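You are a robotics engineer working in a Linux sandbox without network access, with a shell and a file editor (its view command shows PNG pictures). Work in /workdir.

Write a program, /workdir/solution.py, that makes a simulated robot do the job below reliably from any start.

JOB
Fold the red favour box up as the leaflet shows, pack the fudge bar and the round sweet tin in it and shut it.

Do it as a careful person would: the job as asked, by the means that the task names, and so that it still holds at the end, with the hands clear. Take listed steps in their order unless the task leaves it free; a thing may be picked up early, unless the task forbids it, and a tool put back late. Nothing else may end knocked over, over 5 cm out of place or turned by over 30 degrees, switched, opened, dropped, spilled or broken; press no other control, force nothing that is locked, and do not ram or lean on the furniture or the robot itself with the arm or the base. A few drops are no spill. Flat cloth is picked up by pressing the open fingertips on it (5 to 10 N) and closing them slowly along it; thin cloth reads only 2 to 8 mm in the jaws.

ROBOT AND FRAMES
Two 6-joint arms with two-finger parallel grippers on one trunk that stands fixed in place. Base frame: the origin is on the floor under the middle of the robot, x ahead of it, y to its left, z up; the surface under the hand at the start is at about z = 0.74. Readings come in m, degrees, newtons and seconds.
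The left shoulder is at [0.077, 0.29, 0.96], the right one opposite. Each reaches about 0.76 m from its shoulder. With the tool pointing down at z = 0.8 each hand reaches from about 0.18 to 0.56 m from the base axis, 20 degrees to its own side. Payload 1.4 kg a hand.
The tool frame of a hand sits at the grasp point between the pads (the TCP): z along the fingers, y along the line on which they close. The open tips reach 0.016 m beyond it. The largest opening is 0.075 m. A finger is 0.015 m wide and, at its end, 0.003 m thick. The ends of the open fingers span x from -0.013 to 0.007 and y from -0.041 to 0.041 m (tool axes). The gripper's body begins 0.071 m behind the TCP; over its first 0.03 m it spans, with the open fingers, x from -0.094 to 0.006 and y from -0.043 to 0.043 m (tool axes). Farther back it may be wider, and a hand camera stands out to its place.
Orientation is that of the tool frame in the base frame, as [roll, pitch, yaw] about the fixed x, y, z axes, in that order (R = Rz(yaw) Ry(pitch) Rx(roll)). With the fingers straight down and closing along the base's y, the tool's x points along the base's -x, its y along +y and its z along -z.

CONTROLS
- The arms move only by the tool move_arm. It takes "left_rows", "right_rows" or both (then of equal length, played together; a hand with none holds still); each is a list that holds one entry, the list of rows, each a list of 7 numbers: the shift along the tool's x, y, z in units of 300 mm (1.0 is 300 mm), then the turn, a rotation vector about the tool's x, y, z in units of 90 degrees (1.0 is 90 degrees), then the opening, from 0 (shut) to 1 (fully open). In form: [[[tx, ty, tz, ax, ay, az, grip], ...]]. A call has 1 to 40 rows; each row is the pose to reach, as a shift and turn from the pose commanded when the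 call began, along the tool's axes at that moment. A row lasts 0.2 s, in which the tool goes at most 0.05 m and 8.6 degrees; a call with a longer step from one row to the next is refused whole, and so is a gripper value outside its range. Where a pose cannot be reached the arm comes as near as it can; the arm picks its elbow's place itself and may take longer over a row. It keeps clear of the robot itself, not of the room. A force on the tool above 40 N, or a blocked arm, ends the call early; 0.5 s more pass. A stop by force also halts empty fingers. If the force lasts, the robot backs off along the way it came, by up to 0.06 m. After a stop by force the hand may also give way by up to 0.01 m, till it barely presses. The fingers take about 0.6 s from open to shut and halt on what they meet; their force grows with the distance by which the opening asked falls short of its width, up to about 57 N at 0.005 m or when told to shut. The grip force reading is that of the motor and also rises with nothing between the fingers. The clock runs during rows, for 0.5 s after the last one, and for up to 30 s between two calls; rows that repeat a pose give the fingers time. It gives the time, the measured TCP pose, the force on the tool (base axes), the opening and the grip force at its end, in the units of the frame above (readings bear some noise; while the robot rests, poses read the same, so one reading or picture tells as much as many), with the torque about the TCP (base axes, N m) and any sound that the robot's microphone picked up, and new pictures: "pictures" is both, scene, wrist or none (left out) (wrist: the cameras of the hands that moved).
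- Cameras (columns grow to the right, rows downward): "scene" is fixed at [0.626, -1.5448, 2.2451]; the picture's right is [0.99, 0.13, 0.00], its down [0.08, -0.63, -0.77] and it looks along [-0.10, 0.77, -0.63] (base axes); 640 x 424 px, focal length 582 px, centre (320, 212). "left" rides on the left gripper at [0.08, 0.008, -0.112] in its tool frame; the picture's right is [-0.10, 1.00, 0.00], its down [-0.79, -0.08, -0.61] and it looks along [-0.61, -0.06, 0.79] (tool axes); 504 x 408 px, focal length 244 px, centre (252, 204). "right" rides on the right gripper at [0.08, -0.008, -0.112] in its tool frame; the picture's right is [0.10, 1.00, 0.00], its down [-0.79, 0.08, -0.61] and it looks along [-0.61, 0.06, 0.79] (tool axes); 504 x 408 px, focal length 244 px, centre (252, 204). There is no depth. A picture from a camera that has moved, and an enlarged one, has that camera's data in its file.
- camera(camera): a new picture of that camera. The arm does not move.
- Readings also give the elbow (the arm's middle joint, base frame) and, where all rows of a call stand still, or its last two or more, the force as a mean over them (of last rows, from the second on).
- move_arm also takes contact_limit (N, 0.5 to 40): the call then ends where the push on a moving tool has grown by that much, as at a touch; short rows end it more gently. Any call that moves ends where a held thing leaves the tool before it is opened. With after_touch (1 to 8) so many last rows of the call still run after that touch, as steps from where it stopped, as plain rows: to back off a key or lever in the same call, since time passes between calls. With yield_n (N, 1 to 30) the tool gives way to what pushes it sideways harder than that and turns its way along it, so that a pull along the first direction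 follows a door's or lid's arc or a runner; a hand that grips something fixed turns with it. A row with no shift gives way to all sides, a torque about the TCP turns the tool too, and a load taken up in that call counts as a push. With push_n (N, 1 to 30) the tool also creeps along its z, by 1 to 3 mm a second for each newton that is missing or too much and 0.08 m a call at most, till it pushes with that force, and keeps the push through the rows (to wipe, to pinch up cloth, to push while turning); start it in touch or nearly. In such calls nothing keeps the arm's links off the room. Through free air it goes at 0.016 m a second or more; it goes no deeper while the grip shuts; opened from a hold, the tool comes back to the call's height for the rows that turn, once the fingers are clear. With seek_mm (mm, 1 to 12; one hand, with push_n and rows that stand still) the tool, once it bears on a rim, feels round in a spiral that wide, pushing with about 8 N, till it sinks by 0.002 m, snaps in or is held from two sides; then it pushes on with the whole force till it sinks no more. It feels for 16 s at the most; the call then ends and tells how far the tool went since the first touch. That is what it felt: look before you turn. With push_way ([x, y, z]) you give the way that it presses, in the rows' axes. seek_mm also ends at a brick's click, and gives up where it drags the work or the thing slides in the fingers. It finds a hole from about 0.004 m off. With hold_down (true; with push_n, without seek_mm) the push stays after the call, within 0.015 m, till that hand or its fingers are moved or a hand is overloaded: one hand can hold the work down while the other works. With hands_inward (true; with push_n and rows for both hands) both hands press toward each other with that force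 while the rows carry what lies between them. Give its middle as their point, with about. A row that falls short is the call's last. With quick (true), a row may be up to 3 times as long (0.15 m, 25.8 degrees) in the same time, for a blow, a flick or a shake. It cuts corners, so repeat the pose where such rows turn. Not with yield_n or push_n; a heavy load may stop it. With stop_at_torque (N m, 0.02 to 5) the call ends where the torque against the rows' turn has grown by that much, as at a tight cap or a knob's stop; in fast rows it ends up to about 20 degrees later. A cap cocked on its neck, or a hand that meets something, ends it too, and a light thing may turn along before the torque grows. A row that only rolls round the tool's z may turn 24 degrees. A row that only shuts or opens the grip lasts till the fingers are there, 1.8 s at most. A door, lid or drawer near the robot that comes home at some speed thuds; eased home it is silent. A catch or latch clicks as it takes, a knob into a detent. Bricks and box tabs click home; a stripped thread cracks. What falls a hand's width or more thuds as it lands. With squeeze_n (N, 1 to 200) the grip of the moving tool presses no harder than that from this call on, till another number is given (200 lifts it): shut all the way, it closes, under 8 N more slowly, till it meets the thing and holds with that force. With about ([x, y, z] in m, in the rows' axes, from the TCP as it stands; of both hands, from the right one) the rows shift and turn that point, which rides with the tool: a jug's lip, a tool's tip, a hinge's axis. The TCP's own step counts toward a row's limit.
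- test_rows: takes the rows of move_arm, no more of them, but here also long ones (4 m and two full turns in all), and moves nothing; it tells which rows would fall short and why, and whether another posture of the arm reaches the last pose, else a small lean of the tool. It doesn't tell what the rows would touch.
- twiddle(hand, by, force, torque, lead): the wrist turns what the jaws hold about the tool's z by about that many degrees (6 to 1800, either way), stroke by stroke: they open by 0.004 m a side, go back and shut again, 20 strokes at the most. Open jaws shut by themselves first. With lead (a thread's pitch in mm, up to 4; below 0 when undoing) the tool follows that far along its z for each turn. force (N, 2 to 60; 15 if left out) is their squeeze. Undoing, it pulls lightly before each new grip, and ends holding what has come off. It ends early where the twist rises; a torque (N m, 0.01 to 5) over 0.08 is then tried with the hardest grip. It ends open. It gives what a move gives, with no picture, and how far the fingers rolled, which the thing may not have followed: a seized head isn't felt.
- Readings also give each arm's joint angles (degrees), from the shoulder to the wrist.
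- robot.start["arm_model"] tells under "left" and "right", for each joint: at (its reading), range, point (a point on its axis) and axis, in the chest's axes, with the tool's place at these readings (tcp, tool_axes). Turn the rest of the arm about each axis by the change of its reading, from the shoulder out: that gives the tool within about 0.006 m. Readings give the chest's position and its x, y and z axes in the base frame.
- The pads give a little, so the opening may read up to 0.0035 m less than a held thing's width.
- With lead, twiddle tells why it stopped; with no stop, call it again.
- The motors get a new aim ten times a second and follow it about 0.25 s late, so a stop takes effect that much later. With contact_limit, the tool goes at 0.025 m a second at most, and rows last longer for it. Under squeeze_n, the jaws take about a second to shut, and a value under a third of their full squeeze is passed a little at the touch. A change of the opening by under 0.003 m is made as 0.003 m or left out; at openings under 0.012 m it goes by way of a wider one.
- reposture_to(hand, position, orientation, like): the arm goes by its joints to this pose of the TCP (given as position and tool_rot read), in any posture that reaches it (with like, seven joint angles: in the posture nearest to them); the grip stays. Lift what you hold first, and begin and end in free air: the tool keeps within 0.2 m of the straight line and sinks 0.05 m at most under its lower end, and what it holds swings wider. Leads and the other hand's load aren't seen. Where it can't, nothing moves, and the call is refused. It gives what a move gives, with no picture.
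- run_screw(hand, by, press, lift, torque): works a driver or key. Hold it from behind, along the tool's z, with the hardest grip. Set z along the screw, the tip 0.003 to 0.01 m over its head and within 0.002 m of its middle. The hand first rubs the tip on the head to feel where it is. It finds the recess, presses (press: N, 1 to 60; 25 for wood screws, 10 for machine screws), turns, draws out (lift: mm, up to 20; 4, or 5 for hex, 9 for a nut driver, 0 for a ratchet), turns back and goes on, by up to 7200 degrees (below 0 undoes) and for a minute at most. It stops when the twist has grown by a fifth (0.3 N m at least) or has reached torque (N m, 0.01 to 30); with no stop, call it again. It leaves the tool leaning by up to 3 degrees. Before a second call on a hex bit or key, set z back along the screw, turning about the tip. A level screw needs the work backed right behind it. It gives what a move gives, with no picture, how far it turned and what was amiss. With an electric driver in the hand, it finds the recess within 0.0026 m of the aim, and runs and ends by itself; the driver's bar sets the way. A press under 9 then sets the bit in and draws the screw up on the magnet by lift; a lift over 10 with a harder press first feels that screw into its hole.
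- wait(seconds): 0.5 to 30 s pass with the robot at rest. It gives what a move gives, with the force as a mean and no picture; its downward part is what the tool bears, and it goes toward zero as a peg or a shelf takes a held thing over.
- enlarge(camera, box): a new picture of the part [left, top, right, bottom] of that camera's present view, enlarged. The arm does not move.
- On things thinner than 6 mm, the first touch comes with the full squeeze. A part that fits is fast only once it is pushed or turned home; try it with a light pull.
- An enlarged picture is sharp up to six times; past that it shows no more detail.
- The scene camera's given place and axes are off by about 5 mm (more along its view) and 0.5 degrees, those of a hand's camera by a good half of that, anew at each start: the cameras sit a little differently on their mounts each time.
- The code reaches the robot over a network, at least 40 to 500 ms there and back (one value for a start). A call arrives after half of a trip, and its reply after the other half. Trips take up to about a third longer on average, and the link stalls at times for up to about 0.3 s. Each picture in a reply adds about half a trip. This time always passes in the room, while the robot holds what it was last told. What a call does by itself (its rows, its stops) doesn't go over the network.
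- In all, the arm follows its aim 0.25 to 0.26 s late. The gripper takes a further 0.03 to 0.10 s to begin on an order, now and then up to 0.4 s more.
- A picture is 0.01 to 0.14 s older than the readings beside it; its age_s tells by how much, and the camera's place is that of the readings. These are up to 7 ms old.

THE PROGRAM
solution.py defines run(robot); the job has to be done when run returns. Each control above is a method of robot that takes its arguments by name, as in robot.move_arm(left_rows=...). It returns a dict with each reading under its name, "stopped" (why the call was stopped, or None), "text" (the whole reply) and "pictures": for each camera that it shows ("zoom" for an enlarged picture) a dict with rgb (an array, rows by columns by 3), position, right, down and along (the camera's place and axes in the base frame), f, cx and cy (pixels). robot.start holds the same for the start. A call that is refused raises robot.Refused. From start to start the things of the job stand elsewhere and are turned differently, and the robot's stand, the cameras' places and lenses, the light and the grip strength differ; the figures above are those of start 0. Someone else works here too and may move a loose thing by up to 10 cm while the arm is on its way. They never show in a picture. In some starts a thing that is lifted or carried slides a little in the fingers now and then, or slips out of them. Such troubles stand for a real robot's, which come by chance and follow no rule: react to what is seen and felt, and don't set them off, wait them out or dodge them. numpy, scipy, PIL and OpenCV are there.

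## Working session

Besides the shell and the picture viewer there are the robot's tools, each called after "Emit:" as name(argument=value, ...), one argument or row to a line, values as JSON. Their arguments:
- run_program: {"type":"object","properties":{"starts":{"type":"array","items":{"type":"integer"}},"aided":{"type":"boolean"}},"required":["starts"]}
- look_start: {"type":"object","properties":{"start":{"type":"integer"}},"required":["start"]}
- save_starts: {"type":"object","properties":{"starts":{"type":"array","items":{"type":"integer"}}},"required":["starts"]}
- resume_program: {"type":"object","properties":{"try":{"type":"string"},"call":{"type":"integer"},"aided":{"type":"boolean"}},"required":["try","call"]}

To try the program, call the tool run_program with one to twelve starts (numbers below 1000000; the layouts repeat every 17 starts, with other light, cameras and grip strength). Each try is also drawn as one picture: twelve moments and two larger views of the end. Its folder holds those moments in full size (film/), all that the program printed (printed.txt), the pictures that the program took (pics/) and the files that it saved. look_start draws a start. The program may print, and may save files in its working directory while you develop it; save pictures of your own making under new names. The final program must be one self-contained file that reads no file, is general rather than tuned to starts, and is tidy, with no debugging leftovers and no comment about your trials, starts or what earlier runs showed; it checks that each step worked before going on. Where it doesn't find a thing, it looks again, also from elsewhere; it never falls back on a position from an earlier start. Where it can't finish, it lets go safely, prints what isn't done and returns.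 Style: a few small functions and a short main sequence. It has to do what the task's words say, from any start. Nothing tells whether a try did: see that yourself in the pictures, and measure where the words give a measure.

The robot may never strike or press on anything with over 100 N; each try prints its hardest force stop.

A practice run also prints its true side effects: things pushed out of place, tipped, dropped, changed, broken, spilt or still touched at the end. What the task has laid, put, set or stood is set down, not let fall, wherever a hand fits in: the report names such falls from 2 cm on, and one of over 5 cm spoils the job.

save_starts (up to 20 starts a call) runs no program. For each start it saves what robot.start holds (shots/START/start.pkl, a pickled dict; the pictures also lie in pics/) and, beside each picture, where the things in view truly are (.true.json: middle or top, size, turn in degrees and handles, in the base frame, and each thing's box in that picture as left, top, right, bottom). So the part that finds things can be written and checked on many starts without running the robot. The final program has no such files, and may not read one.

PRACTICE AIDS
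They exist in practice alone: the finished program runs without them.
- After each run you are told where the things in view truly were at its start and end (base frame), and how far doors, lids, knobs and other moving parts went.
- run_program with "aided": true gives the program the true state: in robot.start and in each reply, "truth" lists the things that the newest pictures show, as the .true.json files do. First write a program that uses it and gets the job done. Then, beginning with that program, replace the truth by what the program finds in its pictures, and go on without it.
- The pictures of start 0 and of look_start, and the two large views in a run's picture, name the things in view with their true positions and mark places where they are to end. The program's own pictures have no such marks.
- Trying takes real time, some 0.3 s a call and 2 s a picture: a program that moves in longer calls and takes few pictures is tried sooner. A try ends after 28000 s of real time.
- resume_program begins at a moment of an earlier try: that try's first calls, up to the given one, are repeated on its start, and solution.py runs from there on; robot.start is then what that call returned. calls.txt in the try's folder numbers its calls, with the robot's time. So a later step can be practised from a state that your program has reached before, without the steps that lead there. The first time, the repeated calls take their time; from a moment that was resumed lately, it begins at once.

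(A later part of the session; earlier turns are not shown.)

```bash
cd /workdir/dev; python3 go.py local 15 front,lift,over from=cal; ls ../runs ../start0/pics ../pics | head -100; cat last.sh util.py dbg.py
```

```text
22 squeezed l tip 58 -63 0 err -2 -1 -1 F -8 -6 25 w67.9/14 [346 248 0 -38 0] Lf+/f=34 Lf-/fw=16
23 rolled l tip 59 -67 3 err -1 -4 -1 F -10 -17 20 w61.0/14 [346 249 -0 -38 0] fw:49 Lf+/f=32 Lf-/fw=22 Lf+/fw=17
28 squeezed l tip 57 -66 1 err -3 0 -1 F -9 -5 25 w61.7/14 [345 249 0 -37 0] fw:17 Lf+/fw=19 Lf-/fw=16 Lf+/f=21
29 rolled l tip 58 -66 3 err -2 -3 0 F -11 -16 22 w59.0/14 [345 249 -0 -37 0] fw:67 Lf+/f=16 Lf+/fw=16 Lf-/fw=23
31 pinched l tip 64 -97 65 err 0 0 0 F 12 7 -1 w75.0/0 [346 251 -0 -36 0] fw:31 Lf+/fw=12 Lf-/fw=16 Lf+/f=21
33 closed l tip 61 -61 39 err 1 14 8 F -2 1 8 w2.3/57 [358 265 -0 -36 0] fw:70 Lf-/fw=63 Lf+/fw=69
37 gripped l tip 61 -44 37 err 1 23 9 F -4 3 31 w2.4/57 [364 273 -0 -36 0] fw:80 Lf+/fw=71 Lf-/fw=67
  STOP force [-21.   5.  42.]
Traceback (most recent call last):
  File "/tmp/loc15/prog.py", line 684, in st_front
    a.move([G(k) for k in(115,143)],force=-12*Z);rig.call('wait',seconds=3);show(a,'over');a.move([G(110),G(88)]);sync(rig)
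    ~~~~~~^^^^^^^^^^^^^^^^^^^^^^^^^^^^^^^^^^^^^^
  File "/tmp/loc15/prog.py", line 447, in move
    self.follow(rows, **options)
    ~~~~~~~~~~~^^^^^^^^^^^^^^^^^
  File "/tmp/loc15/prog.py", line 472, in follow
    raise Failed(f"the {self.hand} hand was stopped on its way")
Failed: the left hand was stopped on its way

38  l tip 60 -68 37 err 0 0 0 F 8 3 0 w2.3/57 [364 272 -0 -36 0] fw:87 Lf+/fw=71 Lf-/fw=60
38  r tip 262 -457 258 err 0 -1 0 F 4 6 3 w75.0/0 [364 272 -0 -36 0] 
 real 5s
../pics:
blank.png
lay.png
m0.png
m1.png
z.png

../runs:
002_start4
003_start5
004_start5
005_start4
006_start14
007_start14
008_start9
009_start9
010_start9
011_start11
011_start14
011_start7
012_start13
013_start13
014_start13
015_start13
016_start16
017_start16
018_start16
019_start16
020_start15
021_start15
022_start15
023_start15
024_start15
025_start15

../start0/pics:
000_left.json
000_left.png
000_right.json
000_right.png
000_scene.json
000_scene.png
#!/bin/bash
# print last run's output and make a montage of its z*.png
d=$(ls -d /workdir/runs/* | sort -V | tail -1); echo $d
[ -z "$Q" ] && cut -c1-${W:-260} $d/log.txt
cd /workdir/dev; python3 -c "
from util import *
import re
f=sorted(glob.glob('$d/z*.png'),key=lambda s:[int(x) for x in re.findall(r'\d+',os.path.basename(s))])
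if f: montage(f,${1:-3},'/workdir/pics/z.png',${2:-1})
"
import numpy as np, cv2, pickle, json, glob, os
from PIL import Image
def start(s): return pickle.load(open(f'/workdir/shots/{s}/start.pkl','rb'))
def truth(s):
    o={}
    for c in ['scene','left','right']:
        for x in json.load(open(f'/workdir/shots/{s}/pics/000_{c}.true.json'))['things']: o[x['name']]=x
    return o
def loadpic(p):
    d=json.load(open(p.replace('.png','.json')))
    d={k:(np.array(v) if isinstance(v,list) else v) for k,v in d.items()}
    d['rgb']=np.array(Image.open(p).convert('RGB')); return d
def proj(p,X):
    d=np.asarray(X,float)-p['position']; z=d@p['along']
    return np.stack([p['cx']+p['f']*(d@p['right'])/z,p['cy']+p['f']*(d@p['down'])/z],-1)
def montage(ims,cols,path,scale=1):
    ims=[Image.open(i) if isinstance(i,str) else (Image.fromarray(i) if isinstance(i,np.ndarray) else i) for i in ims]
    w=max(i.width for i in ims);h=max(i.height for i in ims)
    W=Image.new('RGB',(w*cols,h*((len(ims)+cols-1)//cols)))
    for k,i in enumerate(ims): W.paste(i,(w*(k%cols),h*(k//cols)))
    if scale!=1: W=W.resize((int(W.width*scale),int(W.height*scale)),Image.LANCZOS)
    W.save(path)
exec(open('/workdir/dev/exp.py').read())
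_show=show
def show(a,tag='',pt=(0,0,TIP)):
    import mujoco
    _show(a,tag,pt);s=a.rig.robot;f=np.zeros(6)
    if tag==TAG:
        for i,c in enumerate(s.d.contact):
            mujoco.mj_contactForce(s.m,s.d,i,f);W=inv(s.body('floor'))
            if f[0]>1: print([s.m.geom(g).name for g in c.geom],apply(W,c.pos)*1000,W[:3,:3]@c.frame[:3],f[:3],round(c.dist*1000,2))
        print(a.aim-a.joints,a.preload,a.slack)
```

View /workdir/start0/pics/000_scene.png

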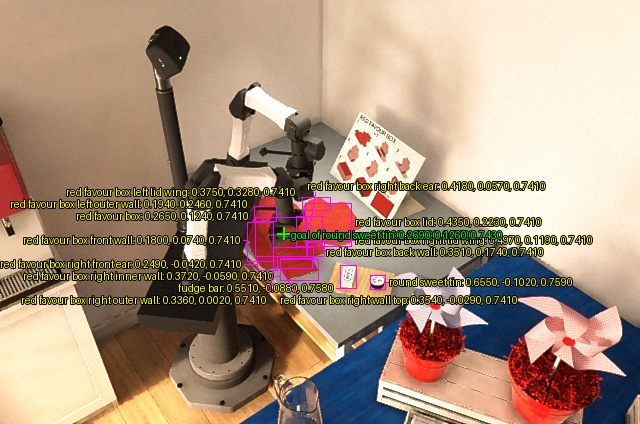

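View /workdir/pics/lay.png

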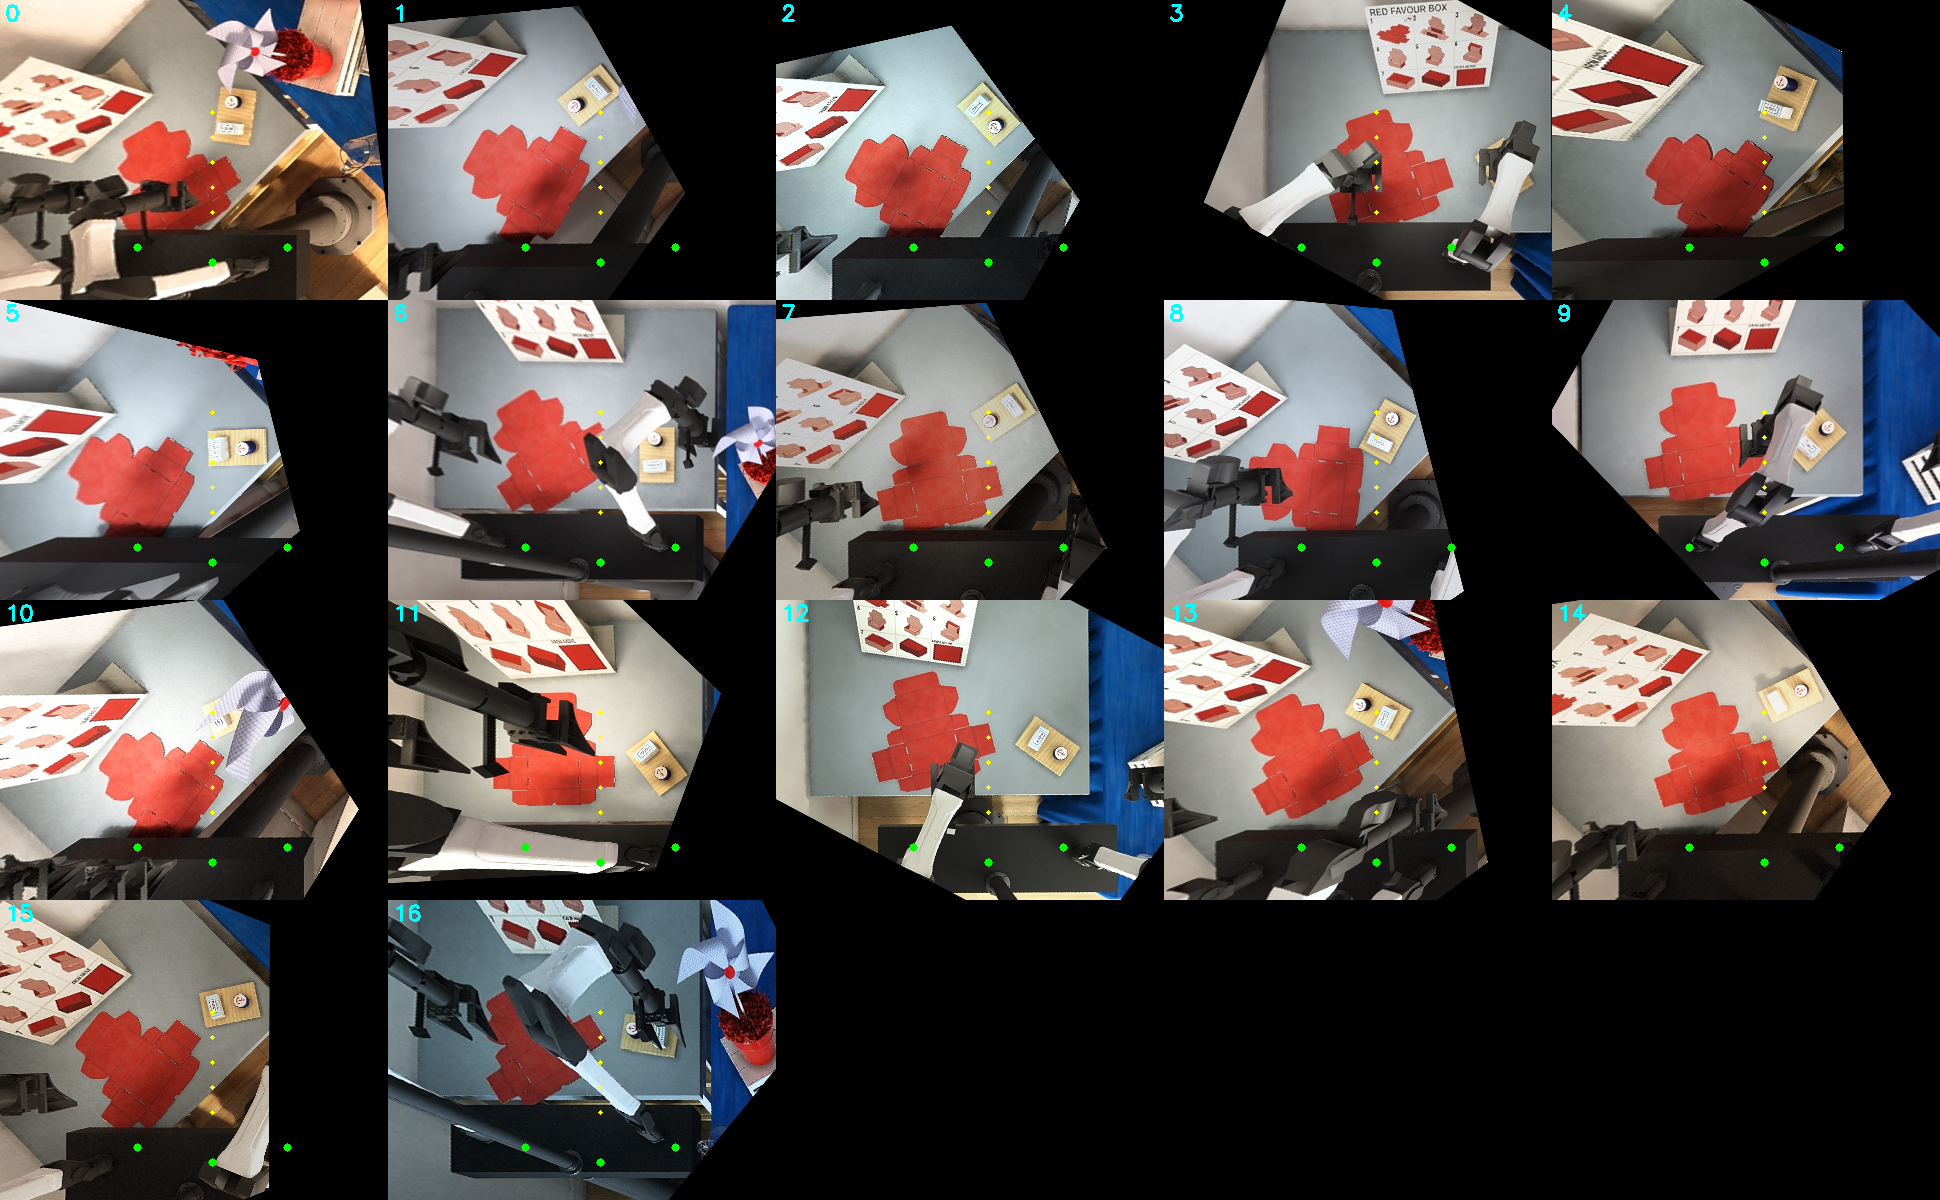

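```bash
cd /workdir/dev; python3 - <<'E'
s=open('exp.py').read()
a=s.index('def st_front');b=s.index('def st_lift')
s=s[:a]+'''def settle(a,c):
    """The held wall lies between the pads: move the box to match; returns the wall's angle."""
    rig=a.rig;t=rig.tracker;H=rig.hinge(c);T=inv(H)@a.tool;n=T[:3,1]*np.sign(T[1,1])
    B=H@pose((T[0,3],(T[:3,3]-T[0,3]*X)@n/n[1],0),np.degrees(np.arctan2(-n[0],n[1]))*Z)@pose(-T[0,3]*X)@inv(H)@rig.box
    t.state[:2]=B[:2,3];t.state[5]=turn_of(B)[2];k=90+np.degrees(np.arcsin(n[2]));t.state[6+CREASES.index(c)]=k
    a.preload=a.preload+a.aim-a.joints;a.aim=a.joints
    print('settle',(t.state[:2]-DEV['off'])*1000,t.state[5].round(1),round(k),tstr(1));return k
def st_front(rig):
    a=rig.left;sync(rig);c='front wall'
    pinch(a,c,-.06,15,1,2)
    G=lambda k,r=.028:rig.hinge(c)@pose(turn=(k-90)*X)@hand_at((-.06,0,r),(-sin(15),0,-cos(15)),X)
    out=rig.hinge(c)[:3,1];a.move([pose(.028*out+.04*Z)@G(75,.014),pose(.028*out)@G(75,.014)])
    a.move([pose(.03*out)@G(75,.014),G(75,.028),G(75,.028)],jaws=[.045,0,0],pace=.008);show(a,'closed')
    k=settle(a,c)
    bend(a,c,[90,115,143],k,force=[-3*Z,-5*Z,-12*Z]);rig.call('wait',seconds=3);show(a,'over');bend(a,c,[110,85],143);show(a,'back');settle(a,c)
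    x,y=rig.box[:2,3];carry(a,np.clip(x,.32,.39),y-max(0,.32-x)/2-.02,-55)
    a.move([a.goal,pose(.09*Z)@a.goal],jaws=JAWS);look(a);show(a,'free')
'''+s[b:]
open('exp.py','w').write(s)
E
python3 go.py local 15 front,lift,over from=cal
```

```text
22 squeezed l tip 58 -63 0 err -2 -1 -1 F -8 -6 25 w67.9/14 [346 248 0 -38 0] Lf+/f=34 Lf-/fw=16
23 rolled l tip 59 -67 3 err -1 -4 -1 F -10 -17 20 w61.0/14 [346 249 -0 -38 0] fw:49 Lf+/f=32 Lf-/fw=22 Lf+/fw=17
28 squeezed l tip 57 -66 1 err -3 0 -1 F -9 -5 25 w61.7/14 [345 249 0 -37 0] fw:17 Lf+/fw=19 Lf-/fw=16 Lf+/f=21
29 rolled l tip 58 -66 3 err -2 -3 0 F -11 -16 22 w59.0/14 [345 249 -0 -37 0] fw:67 Lf+/f=16 Lf+/fw=16 Lf-/fw=23
31 pinched l tip 64 -97 65 err 0 0 0 F 12 7 -1 w75.0/0 [346 251 -0 -36 0] fw:31 Lf+/fw=12 Lf-/fw=16 Lf+/f=21
33 closed l tip 61 -62 36 err 1 11 9 F -3 0 13 w2.3/57 [356 263 -0 -36 0] fw:70 Lf-/fw=98 Lf+/fw=93
settle [355.7 263.8] -36.4 71 [356 263 -0 -36 0] fw:70
35 over l tip 62 -35 23 err 1 1 1 F -10 -12 18 w2.3/57 [357 264 -0 -37 0] fw:142 rfe:-5 lfe:-5 Lf+/fw=65 Lf-/fw=67
36 back l tip 62 -70 38 err 1 0 0 F 13 4 -2 w2.4/57 [357 262 0 -36 0] fw:85 Lf+/fw=71 Lf-/fw=72
settle [355.5 263.7] -36.3 85 [357 262 0 -36 0] fw:85 rfe:-4 lfe:-4
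37 carried l tip 45 -100 37 err 0 1 0 F 13 3 -2 w2.3/57 [356 244 0 -55 0] Lf+/fw=71 Lf-/fw=72
39 free l tip 60 -70 127 err 0 0 0 F -1 0 -8 w75.0/0 [357 244 0 -55 0] fw:78 Lf+/fw=57 Lf-/fw=57
MARK front 39 t=69 [357 244 0 -55 0] fw:78 rfe:-4 lfe:-4
45 squeezed l tip -96 211 1 err -3 0 -1 F -6 -18 24 w58.8/14 [357 245 0 -55 0] llw:2 Lf-/l=26 Lf+/llw=15
  STOP force [-36.   4.  18.]
Traceback (most recent call last):
  File "/tmp/loc15/prog.py", line 667, in pinch
    a.move([P(r,w) for r in(5,25,47)],force=-20*Z,point=pt(w));show(a,'rolled',pt(a.width))
    ~~~~~~^^^^^^^^^^^^^^^^^^^^^^^^^^^^^^^^^^^^^^^^^^^^^^^^^^^^
  File "/tmp/loc15/prog.py", line 447, in move
    self.follow(rows, **options)
    ~~~~~~~~~~~^^^^^^^^^^^^^^^^^
  File "/tmp/loc15/prog.py", line 472, in follow
    raise Failed(f"the {self.hand} hand was stopped on its way")
Failed: the left hand was stopped on its way

46  l tip -119 216 22 err 0 0 0 F 14 19 1 w40.0/0 [357 243 0 -55 0] llw:12 Lf-/l=26 Lf+/llw=21 Lf-/llw=23
46  r tip 376 -325 258 err 0 -1 0 F 2 5 1 w75.0/0 [357 243 0 -55 0] 
 real 10s
```

```bash
cd /workdir/dev; cat > f2.py <<'E'
exec(open('base.py').read())
c='left lid wing'
for box in [(.357,.245,-55),(.32,.1,-55),(.39,.2,-55),(.32,-.06,-55),(.357,.245,-70),(.357,.245,-40),(.32,.245,-55)]:
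  for cs in (1,-1):
    o=[]
    for lean in (-40,-30,-20,-10,0,10,20,30,40):
        P=lambda roll:boxpose(*box)@PANELS[c].hinge@pose((.08,-.005,CARD/2),roll*X)@hand_at((0,0,0),(-cs*sin(lean),0,-cos(lean)),cs*X,(.004,cs*.03,TIP))
        o.append(min(margin('left',P(r))[0] for r in(0,25,47)))
    print(box,cs,np.array(o))
E
python3 f2.py
```

```text
(0.357, 0.245, -55) 1 [-58.9 -47.9 -47.5 -48.  -49.  -50.3 -51.7 -53.3 -54.9]
(0.357, 0.245, -55) -1 [-38.4 -33.4 -27.9 -21.7 -14.5   8.6  33.1  33.6  31.7]
(0.32, 0.1, -55) 1 [-19.8 -19.9 -21.4 -23.8 -26.9 -30.4 -34.2 -39.8 -43.6]
(0.32, 0.1, -55) -1 [-39.4 -35.8 -32.2 -28.3 -17.7   0.4  14.2  28.2  29. ]
(0.39, 0.2, -55) 1 [-46.3 -39.1 -39.1 -40.  -41.4 -43.2 -45.4 -47.8 -50.2]
(0.39, 0.2, -55) -1 [-39.4 -34.8 -29.9 -24.3 -18.  -10.5  14.6  33.2  29.7]
(0.32, -0.06, -55) 1 [  8.3   0.3  -8.5 -20.2 -32.4 -34.8 -37.4 -40.  -42.9]
(0.32, -0.06, -55) -1 [-39.7 -37.2 -34.9 -32.7 -30.5 -28.3 -26.1 -23.8  -5.5]
(0.357, 0.245, -70) 1 [-58.7 -62.1 -58.4 -58.5 -58.8 -59.1 -59.6 -60.  -60.5]
(0.357, 0.245, -70) -1 [-37.3 -31.4 -24.7 -17.   -8.   13.3  37.1  36.1  37. ]
(0.357, 0.245, -40) 1 [-37.5 -34.8 -35.4 -36.7 -38.7 -41.1 -43.7 -46.4 -49.2]
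(0.357, 0.245, -40) -1 [-39.  -34.8 -30.3 -25.4 -17.4   7.6  25.2  33.4  28.8]
(0.32, 0.245, -55) 1 [-59.  -49.5 -49.6 -50.2 -51.2 -52.3 -53.6 -55.  -56.3]
(0.32, 0.245, -55) -1 [-37.8 -32.8 -27.3 -21.2  -0.2  21.4  37.   33.7  31.7]
```

```bash
cd /workdir/dev; sed -i "s/pinch(a,'left lid wing',.08,10,-1,1)/pinch(a,'left lid wing',.08,25,-1,1)/" exp.py
cat >> harness.py <<'E'
_follow=Arm.follow
def _checked(arm,rows,**o):
    q=np.array([r[0] for r in rows]);m=np.minimum(q-LOWEST,HIGHEST-q).min(0)
    if m.min()<0: print('  LIMIT',arm.hand,m)
    return _follow(arm,rows,**o)
Arm.follow=_checked
E
python3 go.py local 15 lift,over from=front
```

```text
45 squeezed l tip -96 210 1 err -4 -2 -1 F -7 -15 27 w59.3/14 [356 246 0 -54 0] llw:2 Lf-/l=28 Lf+/llw=15
46 rolled l tip -100 210 3 err -5 -1 -1 F -21 -13 20 w52.6/14 [356 245 0 -55 0] llw:50 Lf-/l=27 Lf+/llw=22 Lf-/llw=18
48 pinched l tip -127 215 66 err 0 0 0 F 9 14 0 w75.0/0 [354 246 0 -56 0] llw:18 Lf+/llw=13 Lf-/llw=19 Lf-/l=16
Traceback (most recent call last):
  File "/tmp/loc15/prog.py", line 632, in run
    for name in TODO: globals()['st_'+name](rig);mark(rig,name)
                      ~~~~~~~~~~~~~~~~~~~~~^^^^^
  File "/tmp/loc15/prog.py", line 705, in st_lift
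    a.travel(T((-170,211,45),(-1,.25,1)),jaws=0);look(a,1)
    ~~~~~~~~^^^^^^^^^^^^^^^^^^^^^^^^^^^^^^^^^^^^
  File "/tmp/loc15/prog.py", line 513, in travel
    raise Failed(f"the {self.hand} hand cannot reach its place")
Failed: the left hand cannot reach its place

48  l tip -130 213 66 err 0 0 0 F 8 15 0 w75.0/0 [354 246 0 -56 0] 
48  r tip 388 -314 258 err 0 -1 0 F 1 5 1 w75.0/0 [354 246 0 -56 0] 
 real 2s
```

View /workdir/pics/z.png

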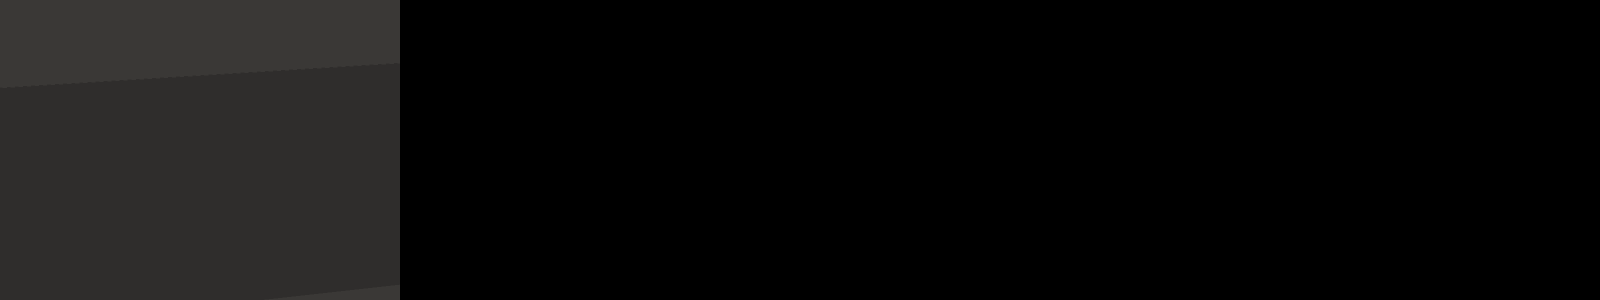

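```bash
cd /workdir/dev
python3 - <<'E'
s=open('src/a_geom.py').read()
s=s.replace('''def turn_of(T):''','''def spin(axis, angle):
    """The pose, or array of poses, that turns about this axis."""
    K = np.zeros((4, 4))
    K[:3, :3] = [(0, -axis[2], axis[1]), (axis[2], 0, -axis[0]), (-axis[1], axis[0], 0)]
    return np.eye(4) + np.multiply.outer(sin(angle), K) + np.multiply.outer(1 - cos(angle), K @ K)


def turn_of(T):''')
a=s.index('def link_poses');b=s.index('def true_tool')
s=s[:a]+'''def link_poses(hand, joints):
    """The poses of the six joints and of the tool."""
    poses = [pose(FOOT[hand])]
    for shift, axis, angle in zip(LINK_SHIFTS, LINK_AXES, np.moveaxis(joints, -1, 0)):
        poses.append(poses[-1] @ shift @ spin(axis, angle))
    return np.stack(poses[1:] + [poses[-1] @ pose(-WRIST)], -3)


def joint_torques(links, point, force):
    """What a force on this point does about each joint."""
    axes = (links[..., :6, :3, :3] @ LINK_AXES[..., None])[..., 0]
    return (np.cross(point[..., None, :] - links[..., :6, :3, 3], force) * axes).sum(-1)


def joints_for(hand, T):
    """The joint angles that put the tool at T; out of reach the arm is left stretched."""
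    x, y, z = np.moveaxis(apply(T, WRIST) - FOOT[hand], -1, 0)
    swing = bearing(y, x)
    R = spin(Z, -swing) @ T
    pitch = (bearing(R[..., 0, 2], R[..., 2, 2]) + 30) % 360 - 30
    lean, roll = bearing(-R[..., 1, 2], np.hypot(R[..., 1, 0], R[..., 1, 1])), bearing(R[..., 1, 0], R[..., 1, 1])
    out, up = np.hypot(x, y) - 0.02 - 0.074 * sin(pitch), z - 0.074 * cos(pitch)
    upper, fore = 0.264, np.hypot(0.06, 0.245)
    bend = np.degrees(np.arccos(np.clip((out**2 + up**2 - upper**2 - fore**2) / (2 * upper * fore), -1, 1)))
    shoulder = bearing(out, up) - bearing(fore * sin(bend), upper + fore * cos(bend))
    elbow = bend + bearing(0.06, 0.245)
    return np.stack([swing, shoulder, elbow, pitch - shoulder - elbow, lean, roll], -1)


'''+s[b:]
s=s.replace('centres[:, None], -9.81','centres, -9.81')
s=s.replace('''LINKS = [((0, 0, 0), Z), ((0.02, 0, 0), Y), ((0, 0, 0.264), Y), ((-0.06, 0, 0.245), Y),
         ((0, 0, 0.074), X), ((0, 0, 0), Z)]''','''LINK_SHIFTS = [pose((x, 0, z)) for x, z in ((0, 0), (0.02, 0), (0, 0.264), (-0.06, 0.245), (0, 0.074), (0, 0))]
LINK_AXES = np.array([Z, Y, Y, Y, X, Z])''')
s=s.replace('''def unit(v):''','''def bearing(y, x):
    return np.degrees(np.arctan2(y, x))


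def unit(v):''')
s=s.replace("return np.asarray(points) @ T[:3, :3].T + T[:3, 3]","return np.asarray(points) @ np.swapaxes(T[..., :3, :3], -1, -2) + T[..., :3, 3]")
open('src/a_geom.py','w').write(s)
s=open('sim.py').read()
s=s.replace("import util\n","import util\nLINKS=[(T[:3,3],a) for T,a in zip(LINK_SHIFTS,LINK_AXES)]\n",1)
open('sim.py','w').write(s)

s=open('src/c_motion.py').read()
a=s.index('def hull_balls');b=s.index('class Arm')
s=s[:a]+'''def hull_balls():
    """Balls that cover an arm: the link of each, how it moves with the jaws, its centre and its radius."""
    rods = [(1, 0, (0, 0, 150, 42), (0, 0, 264, 42)), (2, 0, (-60, 0, 40, 38), (-60, 0, 245, 38)),
            (3, 0, (-45, 0, 10, 34), (-60, 0, 74, 34)), (4, 0, (0, 0, -10, 33), (0, 0, 55, 33)),
            (6, 0, (0, 0, -112, 13), (60, 0, -112, 13)), (6, 0, (85, -4, -120, 26), (85, 4, -120, 26))]
    rods += [(6, 0, (x, -29, -86, 16), (x, 29, -86, 16)) for x in (-8, -44, -80)]
    finger = [((3.5, 1, 9, 2.3), (3, 3, -10, 3.3)), ((-7, 1, 10, 2.3), (-22, 3, -10, 3.3)),
              ((2, 4, -16, 4), (-3, 10, -45, 9)), ((-27, 4, -16, 4), (-54, 10, -45, 9)),
              ((-9, 3, -10, 3.3), (-28, 10, -45, 9)), ((-4, 10, -60, 10), (-85, 10, -60, 10))]
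    rods += [(6, side, *np.multiply(ends, (1, side, 1, 1))) for side in (1, -1) for ends in finger]
    balls = np.array([(link, side, *ball / 1000) for link, side, a, b in rods
                      for ball in np.linspace(a, b, 2 + int(1.1 * norm(np.subtract(a, b)) / (a[3] + b[3])))])
    return balls[:, 0].astype(int), balls[:, 1], balls[:, 2:5], balls[:, 5]


BALL_LINK, BALL_SIDE, BALL_CENTRE, BALL_RADIUS = hull_balls()
BALL_MARGIN = np.where(BALL_SIDE, 0.2 * norm(BALL_CENTRE - TIP * Z, axis=1) - 0.001, 0.02).clip(max=0.02)


def hull(hand, joints, width):
    links = link_poses(hand, joints)[..., BALL_LINK, :3, :]
    return (links[..., :3] @ (BALL_CENTRE + np.outer(BALL_SIDE * width / 2, Y))[..., None])[..., 0] + links[..., 3]


def distance_to_panel(name, T, points):
    points, outline = apply(inv(T), points), PANELS[name].outline
    out = unit(np.cross(np.roll(outline, -1, 0) - outline, Z))
    beside = (out @ points.T - (outline * out).sum(1)[:, None]).max(0).clip(0)
    return np.hypot(beside, points[:, 2]) - CARD / 2


ATTITUDES = np.array([spin(Z, side) @ spin(Y, 180 - tilt) @ spin(Z, roll + side) for tilt in range(0, 100, 12)
                      for side in np.arange(0, 360, 360 / max(1, round(30 * sin(tilt)))) for roll in range(0, 360, 20)])
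Step = namedtuple("Step", "poses panels force jaws", defaults=(NO_FORCE, 0))


def tips_at(place, attitudes=ATTITUDES):
    """Tool poses that have the fingertips' middle at this place."""
    return pose(place) @ attitudes @ pose(-TIP * Z)


def closing_along(axis):
    """The attitudes in which the jaws close along this axis."""
    along = np.cross(axis, np.cross(Z + 0.01 * X, axis))
    return np.concatenate([hand_at((0, 0, 0), along, side * np.cross(axis, along), (0, 0, 0)) @ spin(Y, np.arange(0, 360, 5))
                           for side in (1, -1)])


'''+s[b:]
a=s.index('    def gap(self');b=s.index('    def travel')
s=s[:a]+'''    def gaps(self, joints, width, panels):
        """How far each ball of this arm is from the box, the other arm, the table and the robot's beam."""
        other = self.rig.other(self)
        others = hull(other.hand, joints_for(other.hand, other.tool), other.width)
        balls = hull(self.hand, joints, width).reshape(-1, 3)
        distances = [distance_to_panel(name, T, balls) for name, T in panels.items()]
        distances += [(cdist(balls, others[BALL_RADIUS > 0.005]) - BALL_RADIUS[BALL_RADIUS > 0.005]).min(1) - 0.015,
                      norm(balls - balls.clip(*BEAM), axis=1), balls[:, 2] - TABLE]
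        return np.min(distances, 0).reshape(-1, len(BALL_RADIUS)) - BALL_RADIUS

    def strain(self, step):
        """The joint angles for each pose of a step, and a cost for being cramped, stretched or bent aside there."""
        poses = pose(-0.003 * unit(step.force)) @ step.poses
        joints = joints_for(self.hand, poses)
        give = np.degrees(joint_torques(link_poses(self.hand, joints), apply(poses, TIP * Z), step.force) / STIFFNESS)
        motors = joints + give - self.rig.tracker.state[ERRORS[self.hand]][6:12]
        room = np.minimum(motors - LOWEST, HIGHEST - motors).min(1)
        cost = np.where(room > 0, 30 * (1 - room / 20).clip(0)**4 + (give**2).sum(1) / 30, 1e4)
        gaps = self.gaps(joints[room > 0], step.jaws, step.panels)
        cost[room > 0] += 30 * ((BALL_MARGIN - gaps) / (BALL_MARGIN + 0.002)).max(1).clip(0)**4
        return joints, cost

    def plan(self, steps):
        """Choose one pose of each step so that the arm is at ease all the way and turns little."""
        total, before, trail = np.zeros(1), self.aim[None], []
        for step in steps:
            joints, cost = self.strain(step)
            good = np.argsort(cost)[:500]
            ways = total + cdist(joints[good], before, "sqeuclidean") / (25 if trail else 150)**2
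            total, before = ways.min(1) + cost[good], joints[good]
            trail.append((step.poses[good], cost[good], ways.argmin(1)))
        best, chosen = total.argmin(), []
        for poses, cost, source in reversed(trail):
            chosen.insert(0, (poses[best], cost[best]))
            best = source[best]
        return [np.array(column) for column in zip(*chosen)]

    def route(self, end, width):
        """A short way through free air to these joint angles, as a list of joint angles."""
        rng, panels = np.random.default_rng(0), self.rig.panels()
        ends = np.array([self.aim, end])
        errors = np.array([joints_for(self.hand, self.rig.tracker.tool(self.hand, joints)) for joints in ends]) - ends
        least = self.gaps(ends + errors, width, panels).min(1) - 0.002

        def line(a, b):
            sweep = norm(np.subtract(*hull(self.hand, np.array([a, a + 0.01 * (b - a)]), 0)), axis=1).max() * 100
            return np.linspace(a, b, 2 + int(max(sweep / 0.025, abs(b - a).max() / 8)))[1:]

        def near(joints):
            shift = rng.normal((0, 0, 0.08), 0.07)
            return np.clip(joints_for(self.hand, pose(shift) @ link_poses(self.hand, joints)[-1]), LOWEST, HIGHEST)

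        def free(way):
            far = abs(way[:, None] - ends).max(2)
            gaps = self.gaps(way + errors[far.argmin(1)], width, panels).min(1)
            return (gaps > (least + 0.0007 * far).min(1).clip(max=0.02)).all()

        ways = [[]] + [[near(self.aim + rng.random(6) * (end - self.aim))] for _ in range(100)]
        ways += [[near(self.aim), near(end)] for _ in range(200)]
        ways = [np.concatenate([line(a, b) for a, b in zip([self.aim, *way], [*way, end])]) for way in ways]
        for way in filter(free, sorted(ways, key=len)):
            return way
        raise Failed(f"there is no free way for the {self.hand} hand")

'''+s[b:]
s=s.replace('''    def panels(self):
        return panel_poses(self.tracker.box(), self.tracker.state[ANGLES])''','''    def panels(self, angles=None):
        """The poses of the panels as they are, or as they would be with some creases at other angles."""
        return panel_poses(self.box, [(angles or {}).get(name, self.tracker.angle(name)) for name in CREASES])''')
open('src/c_motion.py','w').write(s)
s=open('src/a_geom.py').read()
s=s.replace("from scipy.spatial.transform","from scipy.spatial.distance import cdist\nfrom scipy.spatial.transform")
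open('src/a_geom.py','w').write(s)

s=open('exp.py').read()
a=s.index('def st_lift')
s=s[:a]+'''def crease_length(c):
    l=apply(inv(PANELS[c].hinge),PANELS[c].outline);return np.ptp(l[abs(l[:,1])<1e-4,0])
def torque(rig,c,k): return 1.3*crease_length(c)*np.radians(np.clip(k-rig.tracker.angle(c)+5,0,26+k/3))
def touch(rig,panel,xy,angles,n=0,off=0):
    P=rig.panels(angles);T=P[panel];return Step(tips_at(apply(T,np.r_[xy,-1.4-off]/1000)),P,n*T[:3,2])
def free(rig,p,angles=None): return Step(tips_at(apply(rig.box,np.array(p)/1000)),rig.panels(angles))
def plan(a,steps,tag=''):
    t0=time.time();P,c=a.plan(steps);print('plan',tag,a.hand[0],c.round(),f'{time.time()-t0:.1f}s');return P
def go(a,steps,P,i=0,j=None,pace=.012,**kw): a.move(P[i:j],force=[s.force for s in steps[i:j]],jaws=[s.jaws for s in steps[i:j]],pace=pace,**kw)
def press(b,xy,n,states,away):
    rig=b.rig;p=apply(rig.box,np.r_[xy,1.4]/1000);A=ATTITUDES[ATTITUDES[:,:3,2]@rig.box[:3,:3]@unit(np.array(away,float))<-cos(14)];P=tips_at(p,A)
    c=np.array([b.strain(Step(P,rig.panels(s),-8*Z))[1] for s in states]);i=c.sum(0).argmin();print('press',b.hand[0],c[:,i].round());T=P[i]
    b.travel(pose(.02*Z)@T@pose(-.02*Z),jaws=0);b.move([T,T],force=[0*Z,-n*Z]);show(b,'hold')
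def off(b): T=b.tool;b.move([T,pose(.02*Z)@T@pose(-.02*Z)])
def view(rig,eye=(-.35,.5,.45),**k): zoom(rig,(0,.03,.06),.22,eye)
def st_lift(rig):
    pinch(rig.left,'left lid wing',.08,25,-1,1)
def st_back(rig):
    a,b=rig.left,rig.right;c='back wall'
    press(b,(40,-10),22,[{},{c:100,'lid':10}],(.6,-.3,.75))
    S=[free(rig,(-175,211,35)),free(rig,(-165,211,6)),free(rig,(-146,211,5))]
    S+=[touch(rig,'lid',(x,66.5+r),{c:k,'lid':l},torque(rig,c,k)/r*1000) for x,r,k,l in((-125,144,6,2),(-100,140,14,7),(-85,130,26,13),(-80,112,42,15),(-75,95,58,12),(-65,80,74,8),(-55,72,88,4),(-45,70,100,4))]
    S+=[touch(rig,'lid',(-45,140),{c:k},0,o) for k,o in((80,3),(60,5),(48,15))]
    P=plan(a,S);a.travel(P[0],jaws=0);look(a);go(a,S,P,1,2);a.trim()
    for i,j in((2,3),(3,5),(5,7),(7,9),(9,11),(11,14)): go(a,S,P,i,j);show(a,j);LOCAL(rig) and view(rig)
    sync(rig)
def st_over(rig):
    a,b=rig.left,rig.right;c='back wall'
    off(b);press(b,(150,-20),25,[{},{c:120},{c:142}],(.7,-.1,.7));k0=rig.tracker.angle(c)
    S=[touch(rig,c,(65,130),{},0,15)]+[touch(rig,c,(65,122),{c:k},torque(rig,c,k)/.055) for k in np.linspace(k0,141,7)]+[touch(rig,c,(65,124),{c:k},0,o) for k,o in((115,3),(95,5),(78,15))]
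    P=plan(a,S);a.travel(P[0],jaws=0);look(a)
    for i,j in((1,4),(4,6),(6,8),(8,11)): go(a,S,P,i,j);show(a,j);(LOCAL(rig) or j==8) and view(rig)
    off(b);sync(rig)
'''
open('exp.py','w').write(s)
E
python3 go.py local 15 lift,back,over from=front
```

```text
45 squeezed l tip -96 210 1 err -4 -2 -1 F -7 -15 27 w59.3/14 [356 246 0 -54 0] llw:2 Lf-/l=28 Lf+/llw=15
46 rolled l tip -100 210 3 err -5 -1 -1 F -21 -13 20 w52.6/14 [356 245 0 -55 0] llw:50 Lf-/l=27 Lf+/llw=22 Lf-/llw=18
48 pinched l tip -127 215 66 err 0 0 0 F 9 14 0 w75.0/0 [354 246 0 -56 0] llw:18 Lf+/llw=13 Lf-/llw=19 Lf-/l=16
MARK lift 48 t=82 [354 246 0 -56 0] fw:77 rfe:-4 lfe:-4 llw:18
press r [3. 6.]
50 hold r tip 43 -12 0 err 3 -2 -1 F 10 -21 31 w-2.0/46 [354 246 -0 -56 0] Rf-/f=25 Rf+/f=3
plan  l [ 0.  0.  0.  6. 28. 25. 48. 17.  2.  0.  0.  2. 21. 32.] 1.7s
55 3 l tip -146 211 5 err 0 0 0 F -7 12 -6 w-1.8/48 [354 246 -0 -56 0] Rf+/f=3 Rf-/f=25
56 5 l tip -107 203 37 err -7 3 -4 F -5 -4 -6 w-1.8/48 [357 247 -0 -58 0] bw:7 l:4 llw:62 Rf+/f=3 Rf-/f=25 Lf-/llw=6
57 7 l tip -92 149 79 err -12 8 -3 F -7 18 2 w-1.9/47 [357 247 -0 -58 0] bw:10 l:51 llw:98 Rf+/f=2 Rf-/f=22 Lf-/llw=8
58 9 l tip -66 83 77 err -2 -5 0 F -5 17 -5 w-1.8/48 [357 247 -0 -58 0] bw:-0 l:6 llw:54 Rf+/f=3 Rf-/f=24 Lf-/llw=8
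59 11 l tip -48 49 67 err -3 -6 -3 F -3 16 -5 w-1.8/48 [357 247 -0 -58 0] Rf+/f=2 Rf-/f=21
60 14 l tip -44 126 52 err 1 -1 8 F 6 -30 16 w-1.8/48 [357 247 -0 -58 0] l:0 llw:-0 Rf+/f=2 Rf-/f=21 Lrails/llw=9
MARK back 60 t=123 [357 247 -0 -58 0] fw:76 rfe:-3 lfe:-3
press r [0. 0. 0.]
63 hold r tip 155 -22 -2 err 5 -2 -3 F 4 -27 29 w-1.9/46 [357 247 0 -58 0] Rf+/f=2 Rf-/f=21 Lrails/llw=9 Rf+/row=4 Rf-/row=22
plan  l [9860.   22.   26.   25.   22.    3.    0.    0.    0.    0.    6.] 1.2s
66 4 l tip 65 104 39 err 0 -2 0 F 10 9 -5 w-1.8/48 [357 247 0 -58 0] l:5 llw:30 Lrails/llw=9 Rf+/row=4 Rf-/row=22 Lf+/l=9 Lf-/l=16 Lf-/bw=13
68 6 l tip 63 50 59 err -2 -14 3 F -7 -18 0 w-1.8/48 [357 247 0 -58 0] Rf+/row=4 Rf-/row=21
69 8 l tip 61 18 34 err -4 -6 -2 F 4 17 -3 w-1.8/48 [357 247 0 -58 0] Rf+/row=4 Rf-/row=21
70 11 l tip 65 94 53 err 0 0 0 F -6 -24 1 w-1.8/48 [357 247 0 -58 0] Rf+/row=4 Rf-/row=21
MARK over 71 t=152 [357 247 0 -58 0] fw:75 l:6 rfe:-3 lfe:-3 llw:31
 real 18s
```

View /workdir/pics/z.png

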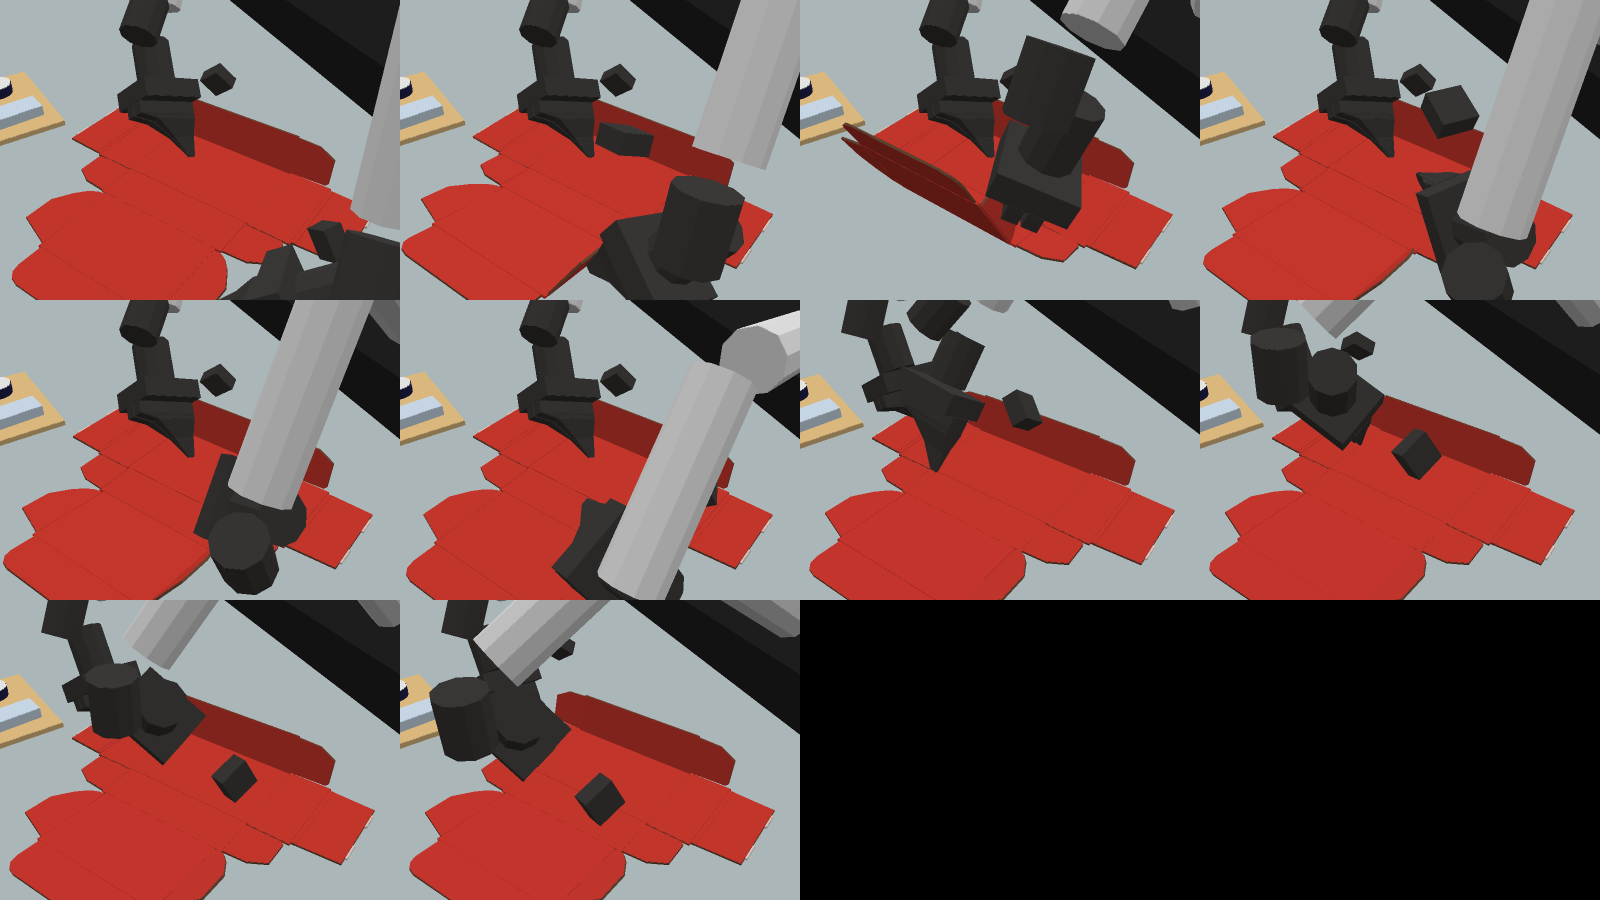

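```bash
cd /workdir/dev; python3 - <<'E'
s=open('exp.py').read()
a=s.index('def st_back');b=s.index('def st_over')
s=s[:a]+'''def st_back(rig):
    a,b=rig.left,rig.right;c='back wall';w='left lid wing'
    press(b,(40,-10),22,[{},{c:100,'lid':10}],(.6,-.3,.75))
    S=[free(rig,(-155,165,35)),free(rig,(-145,160,7)),free(rig,(-113,156,3),{w:50})]
    S+=[touch(rig,'lid',(x,66.5+r),{c:k,'lid':l,w:v},torque(rig,c,k)/r*1000) for x,r,k,l,v in((-108,88,12,0,40),(-100,86,26,5,25),(-80,80,42,8,20),(-70,75,58,5,20),(-60,70,74,3,20),(-50,68,88,2,20),(-45,68,100,2,20))]
    S+=[touch(rig,'lid',(-45,135),{c:k},0,o) for k,o in((80,3),(60,5),(48,15))]
    P=plan(a,S);print(-P[:,:3,2]@rig.box[:3,:3]*10);a.travel(P[0],jaws=0);look(a);go(a,S,P,1,2);a.trim()
    for i,j in((2,3),(3,4),(4,5),(5,6),(6,8),(8,10),(10,13)): go(a,S,P,i,j);show(a,j);LOCAL(rig) and view(rig)
    sync(rig)
'''+s[b:]
s=s.replace("def view(rig,eye=(-.35,.5,.45),**k): zoom(rig,(0,.03,.06),.22,eye)","def view(rig,eye=(-.1,.7,.35),**k): zoom(rig,(0,.03,.06),.22,eye)")
open('exp.py','w').write(s)
E
python3 go.py local 15 back,over from=lift
```

```text
press r [3. 6.]
50 hold r tip 43 -12 0 err 3 -2 -1 F 10 -21 31 w-2.0/46 [354 246 -0 -56 0] fw:77 Rf-/f=25 Rf+/f=3
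plan  l [ 0.  0.  0.  0. 17. 35. 29.  8.  0.  1.  2. 18. 37.] 1.4s
[[-6.8 -3.   6.7]
 [-6.8 -3.   6.7]
 [-8.4 -2.2  5. ]
 [-8.4 -2.2  5. ]
 [-9.4 -1.1  3.1]
 [-9.  -3.1  3.1]
 [-7.7  3.9  5. ]
 [-7.7  3.9  5. ]
 [-7.7  3.9  5. ]
 [-7.7  3.9  5. ]
 [-7.7  3.9  5. ]
 [-9.   2.9  3.1]
 [-9.   2.9  3.1]]
55 3 l tip -115 156 1 err -2 0 -2 F 3 -13 6 w-1.8/47 [354 246 -0 -57 0] llw:29 Rf+/f=3 Rf-/f=25 Lf-/llw=4
56 4 l tip -110 153 15 err -2 0 -2 F -10 11 -8 w-1.9/47 [354 246 -0 -57 0] bw:5 llw:39 Rf+/f=3 Rf-/f=22 Lf-/llw=4
57 5 l tip -104 146 36 err -4 3 -2 F 6 -13 11 w-1.9/47 [356 246 -0 -58 0] bw:25 llw:33 Rf+/f=4 Rf-/f=25 Lf-/llw=7 Lrails/T=10
58 6 l tip -82 128 53 err -2 3 -1 F -13 12 -10 w-1.8/48 [357 246 -0 -58 0] bw:52 l:9 llw:28 Lrails/T=21 Rf+/f=4 Rf-/f=25 Lf-/llw=9 Lf-/l=8 Lf+/l=1 Lf+/llw=2
59 8 l tip -61 87 66 err -1 0 -1 F -8 20 -6 w-1.9/47 [357 246 -0 -58 0] bw:79 l:4 llw:18 Rf+/f=2 Rf-/f=22 Lf+/l=6 Lf-/l=2 Lf+/llw=4 Lf-/llw=2 Lf+mid/llw=2 Lf+/bw=3
60 10 l tip -47 57 66 err -2 1 -1 F -6 2 -1 w-1.9/47 [357 246 -0 -58 0] bw:106 l:-1 Rf+/f=2 Rf-/f=22 Lf+/bw=3 Lf+/l=9 Rrails/l=1 Rf+top/rlw=3
61 13 l tip -44 123 50 err 1 -1 10 F 5 -29 17 w-1.8/48 [357 246 -0 -58 0] bw:51 l:1 Rf+/f=2 Rf-/f=22 Lf+/l=9 Rf+top/rlw=2 Lf-/l=3 Lf-mid/l=1 Lrails/T=11 Lrails/llw=1
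MARK back 61 t=120 [357 246 -0 -58 0] fw:76 bw:51 rfe:-4 lfe:-3 llw:17
press r [0. 0. 0.]
64 hold r tip 155 -22 -2 err 5 -2 -3 F 4 -27 29 w-1.9/46 [357 246 0 -58 0] Lrails/T=10 Rf+/f=2 Rf-/f=21 Lf-mid/l=0 Rf-/row=22 Rf+/row=4
plan  l [53. 18. 15.  5.  0.  0.  0.  0.  0.  0.  5.] 1.1s
Traceback (most recent call last):
  File "/tmp/loc15/prog.py", line 796, in st_over
    P=plan(a,S);a.travel(P[0],jaws=0);look(a)
                ~~~~~~~~^^^^^^^^^^^^^
  File "/tmp/loc15/prog.py", line 578, in travel
    way = self.route(end, max(jaws, self.jaws))
  File "/tmp/loc15/prog.py", line 571, in route
    raise Failed(f"there is no free way for the {self.hand} hand")
Failed: there is no free way for the left hand

64  l tip -49 119 50 err 1 -1 10 F 5 -27 17 w-1.8/48 [357 246 0 -58 0] 
64  r tip 155 -22 -2 err 5 -2 -3 F 4 -27 29 w-1.9/46 [357 246 0 -58 0] 
 real 15s
```

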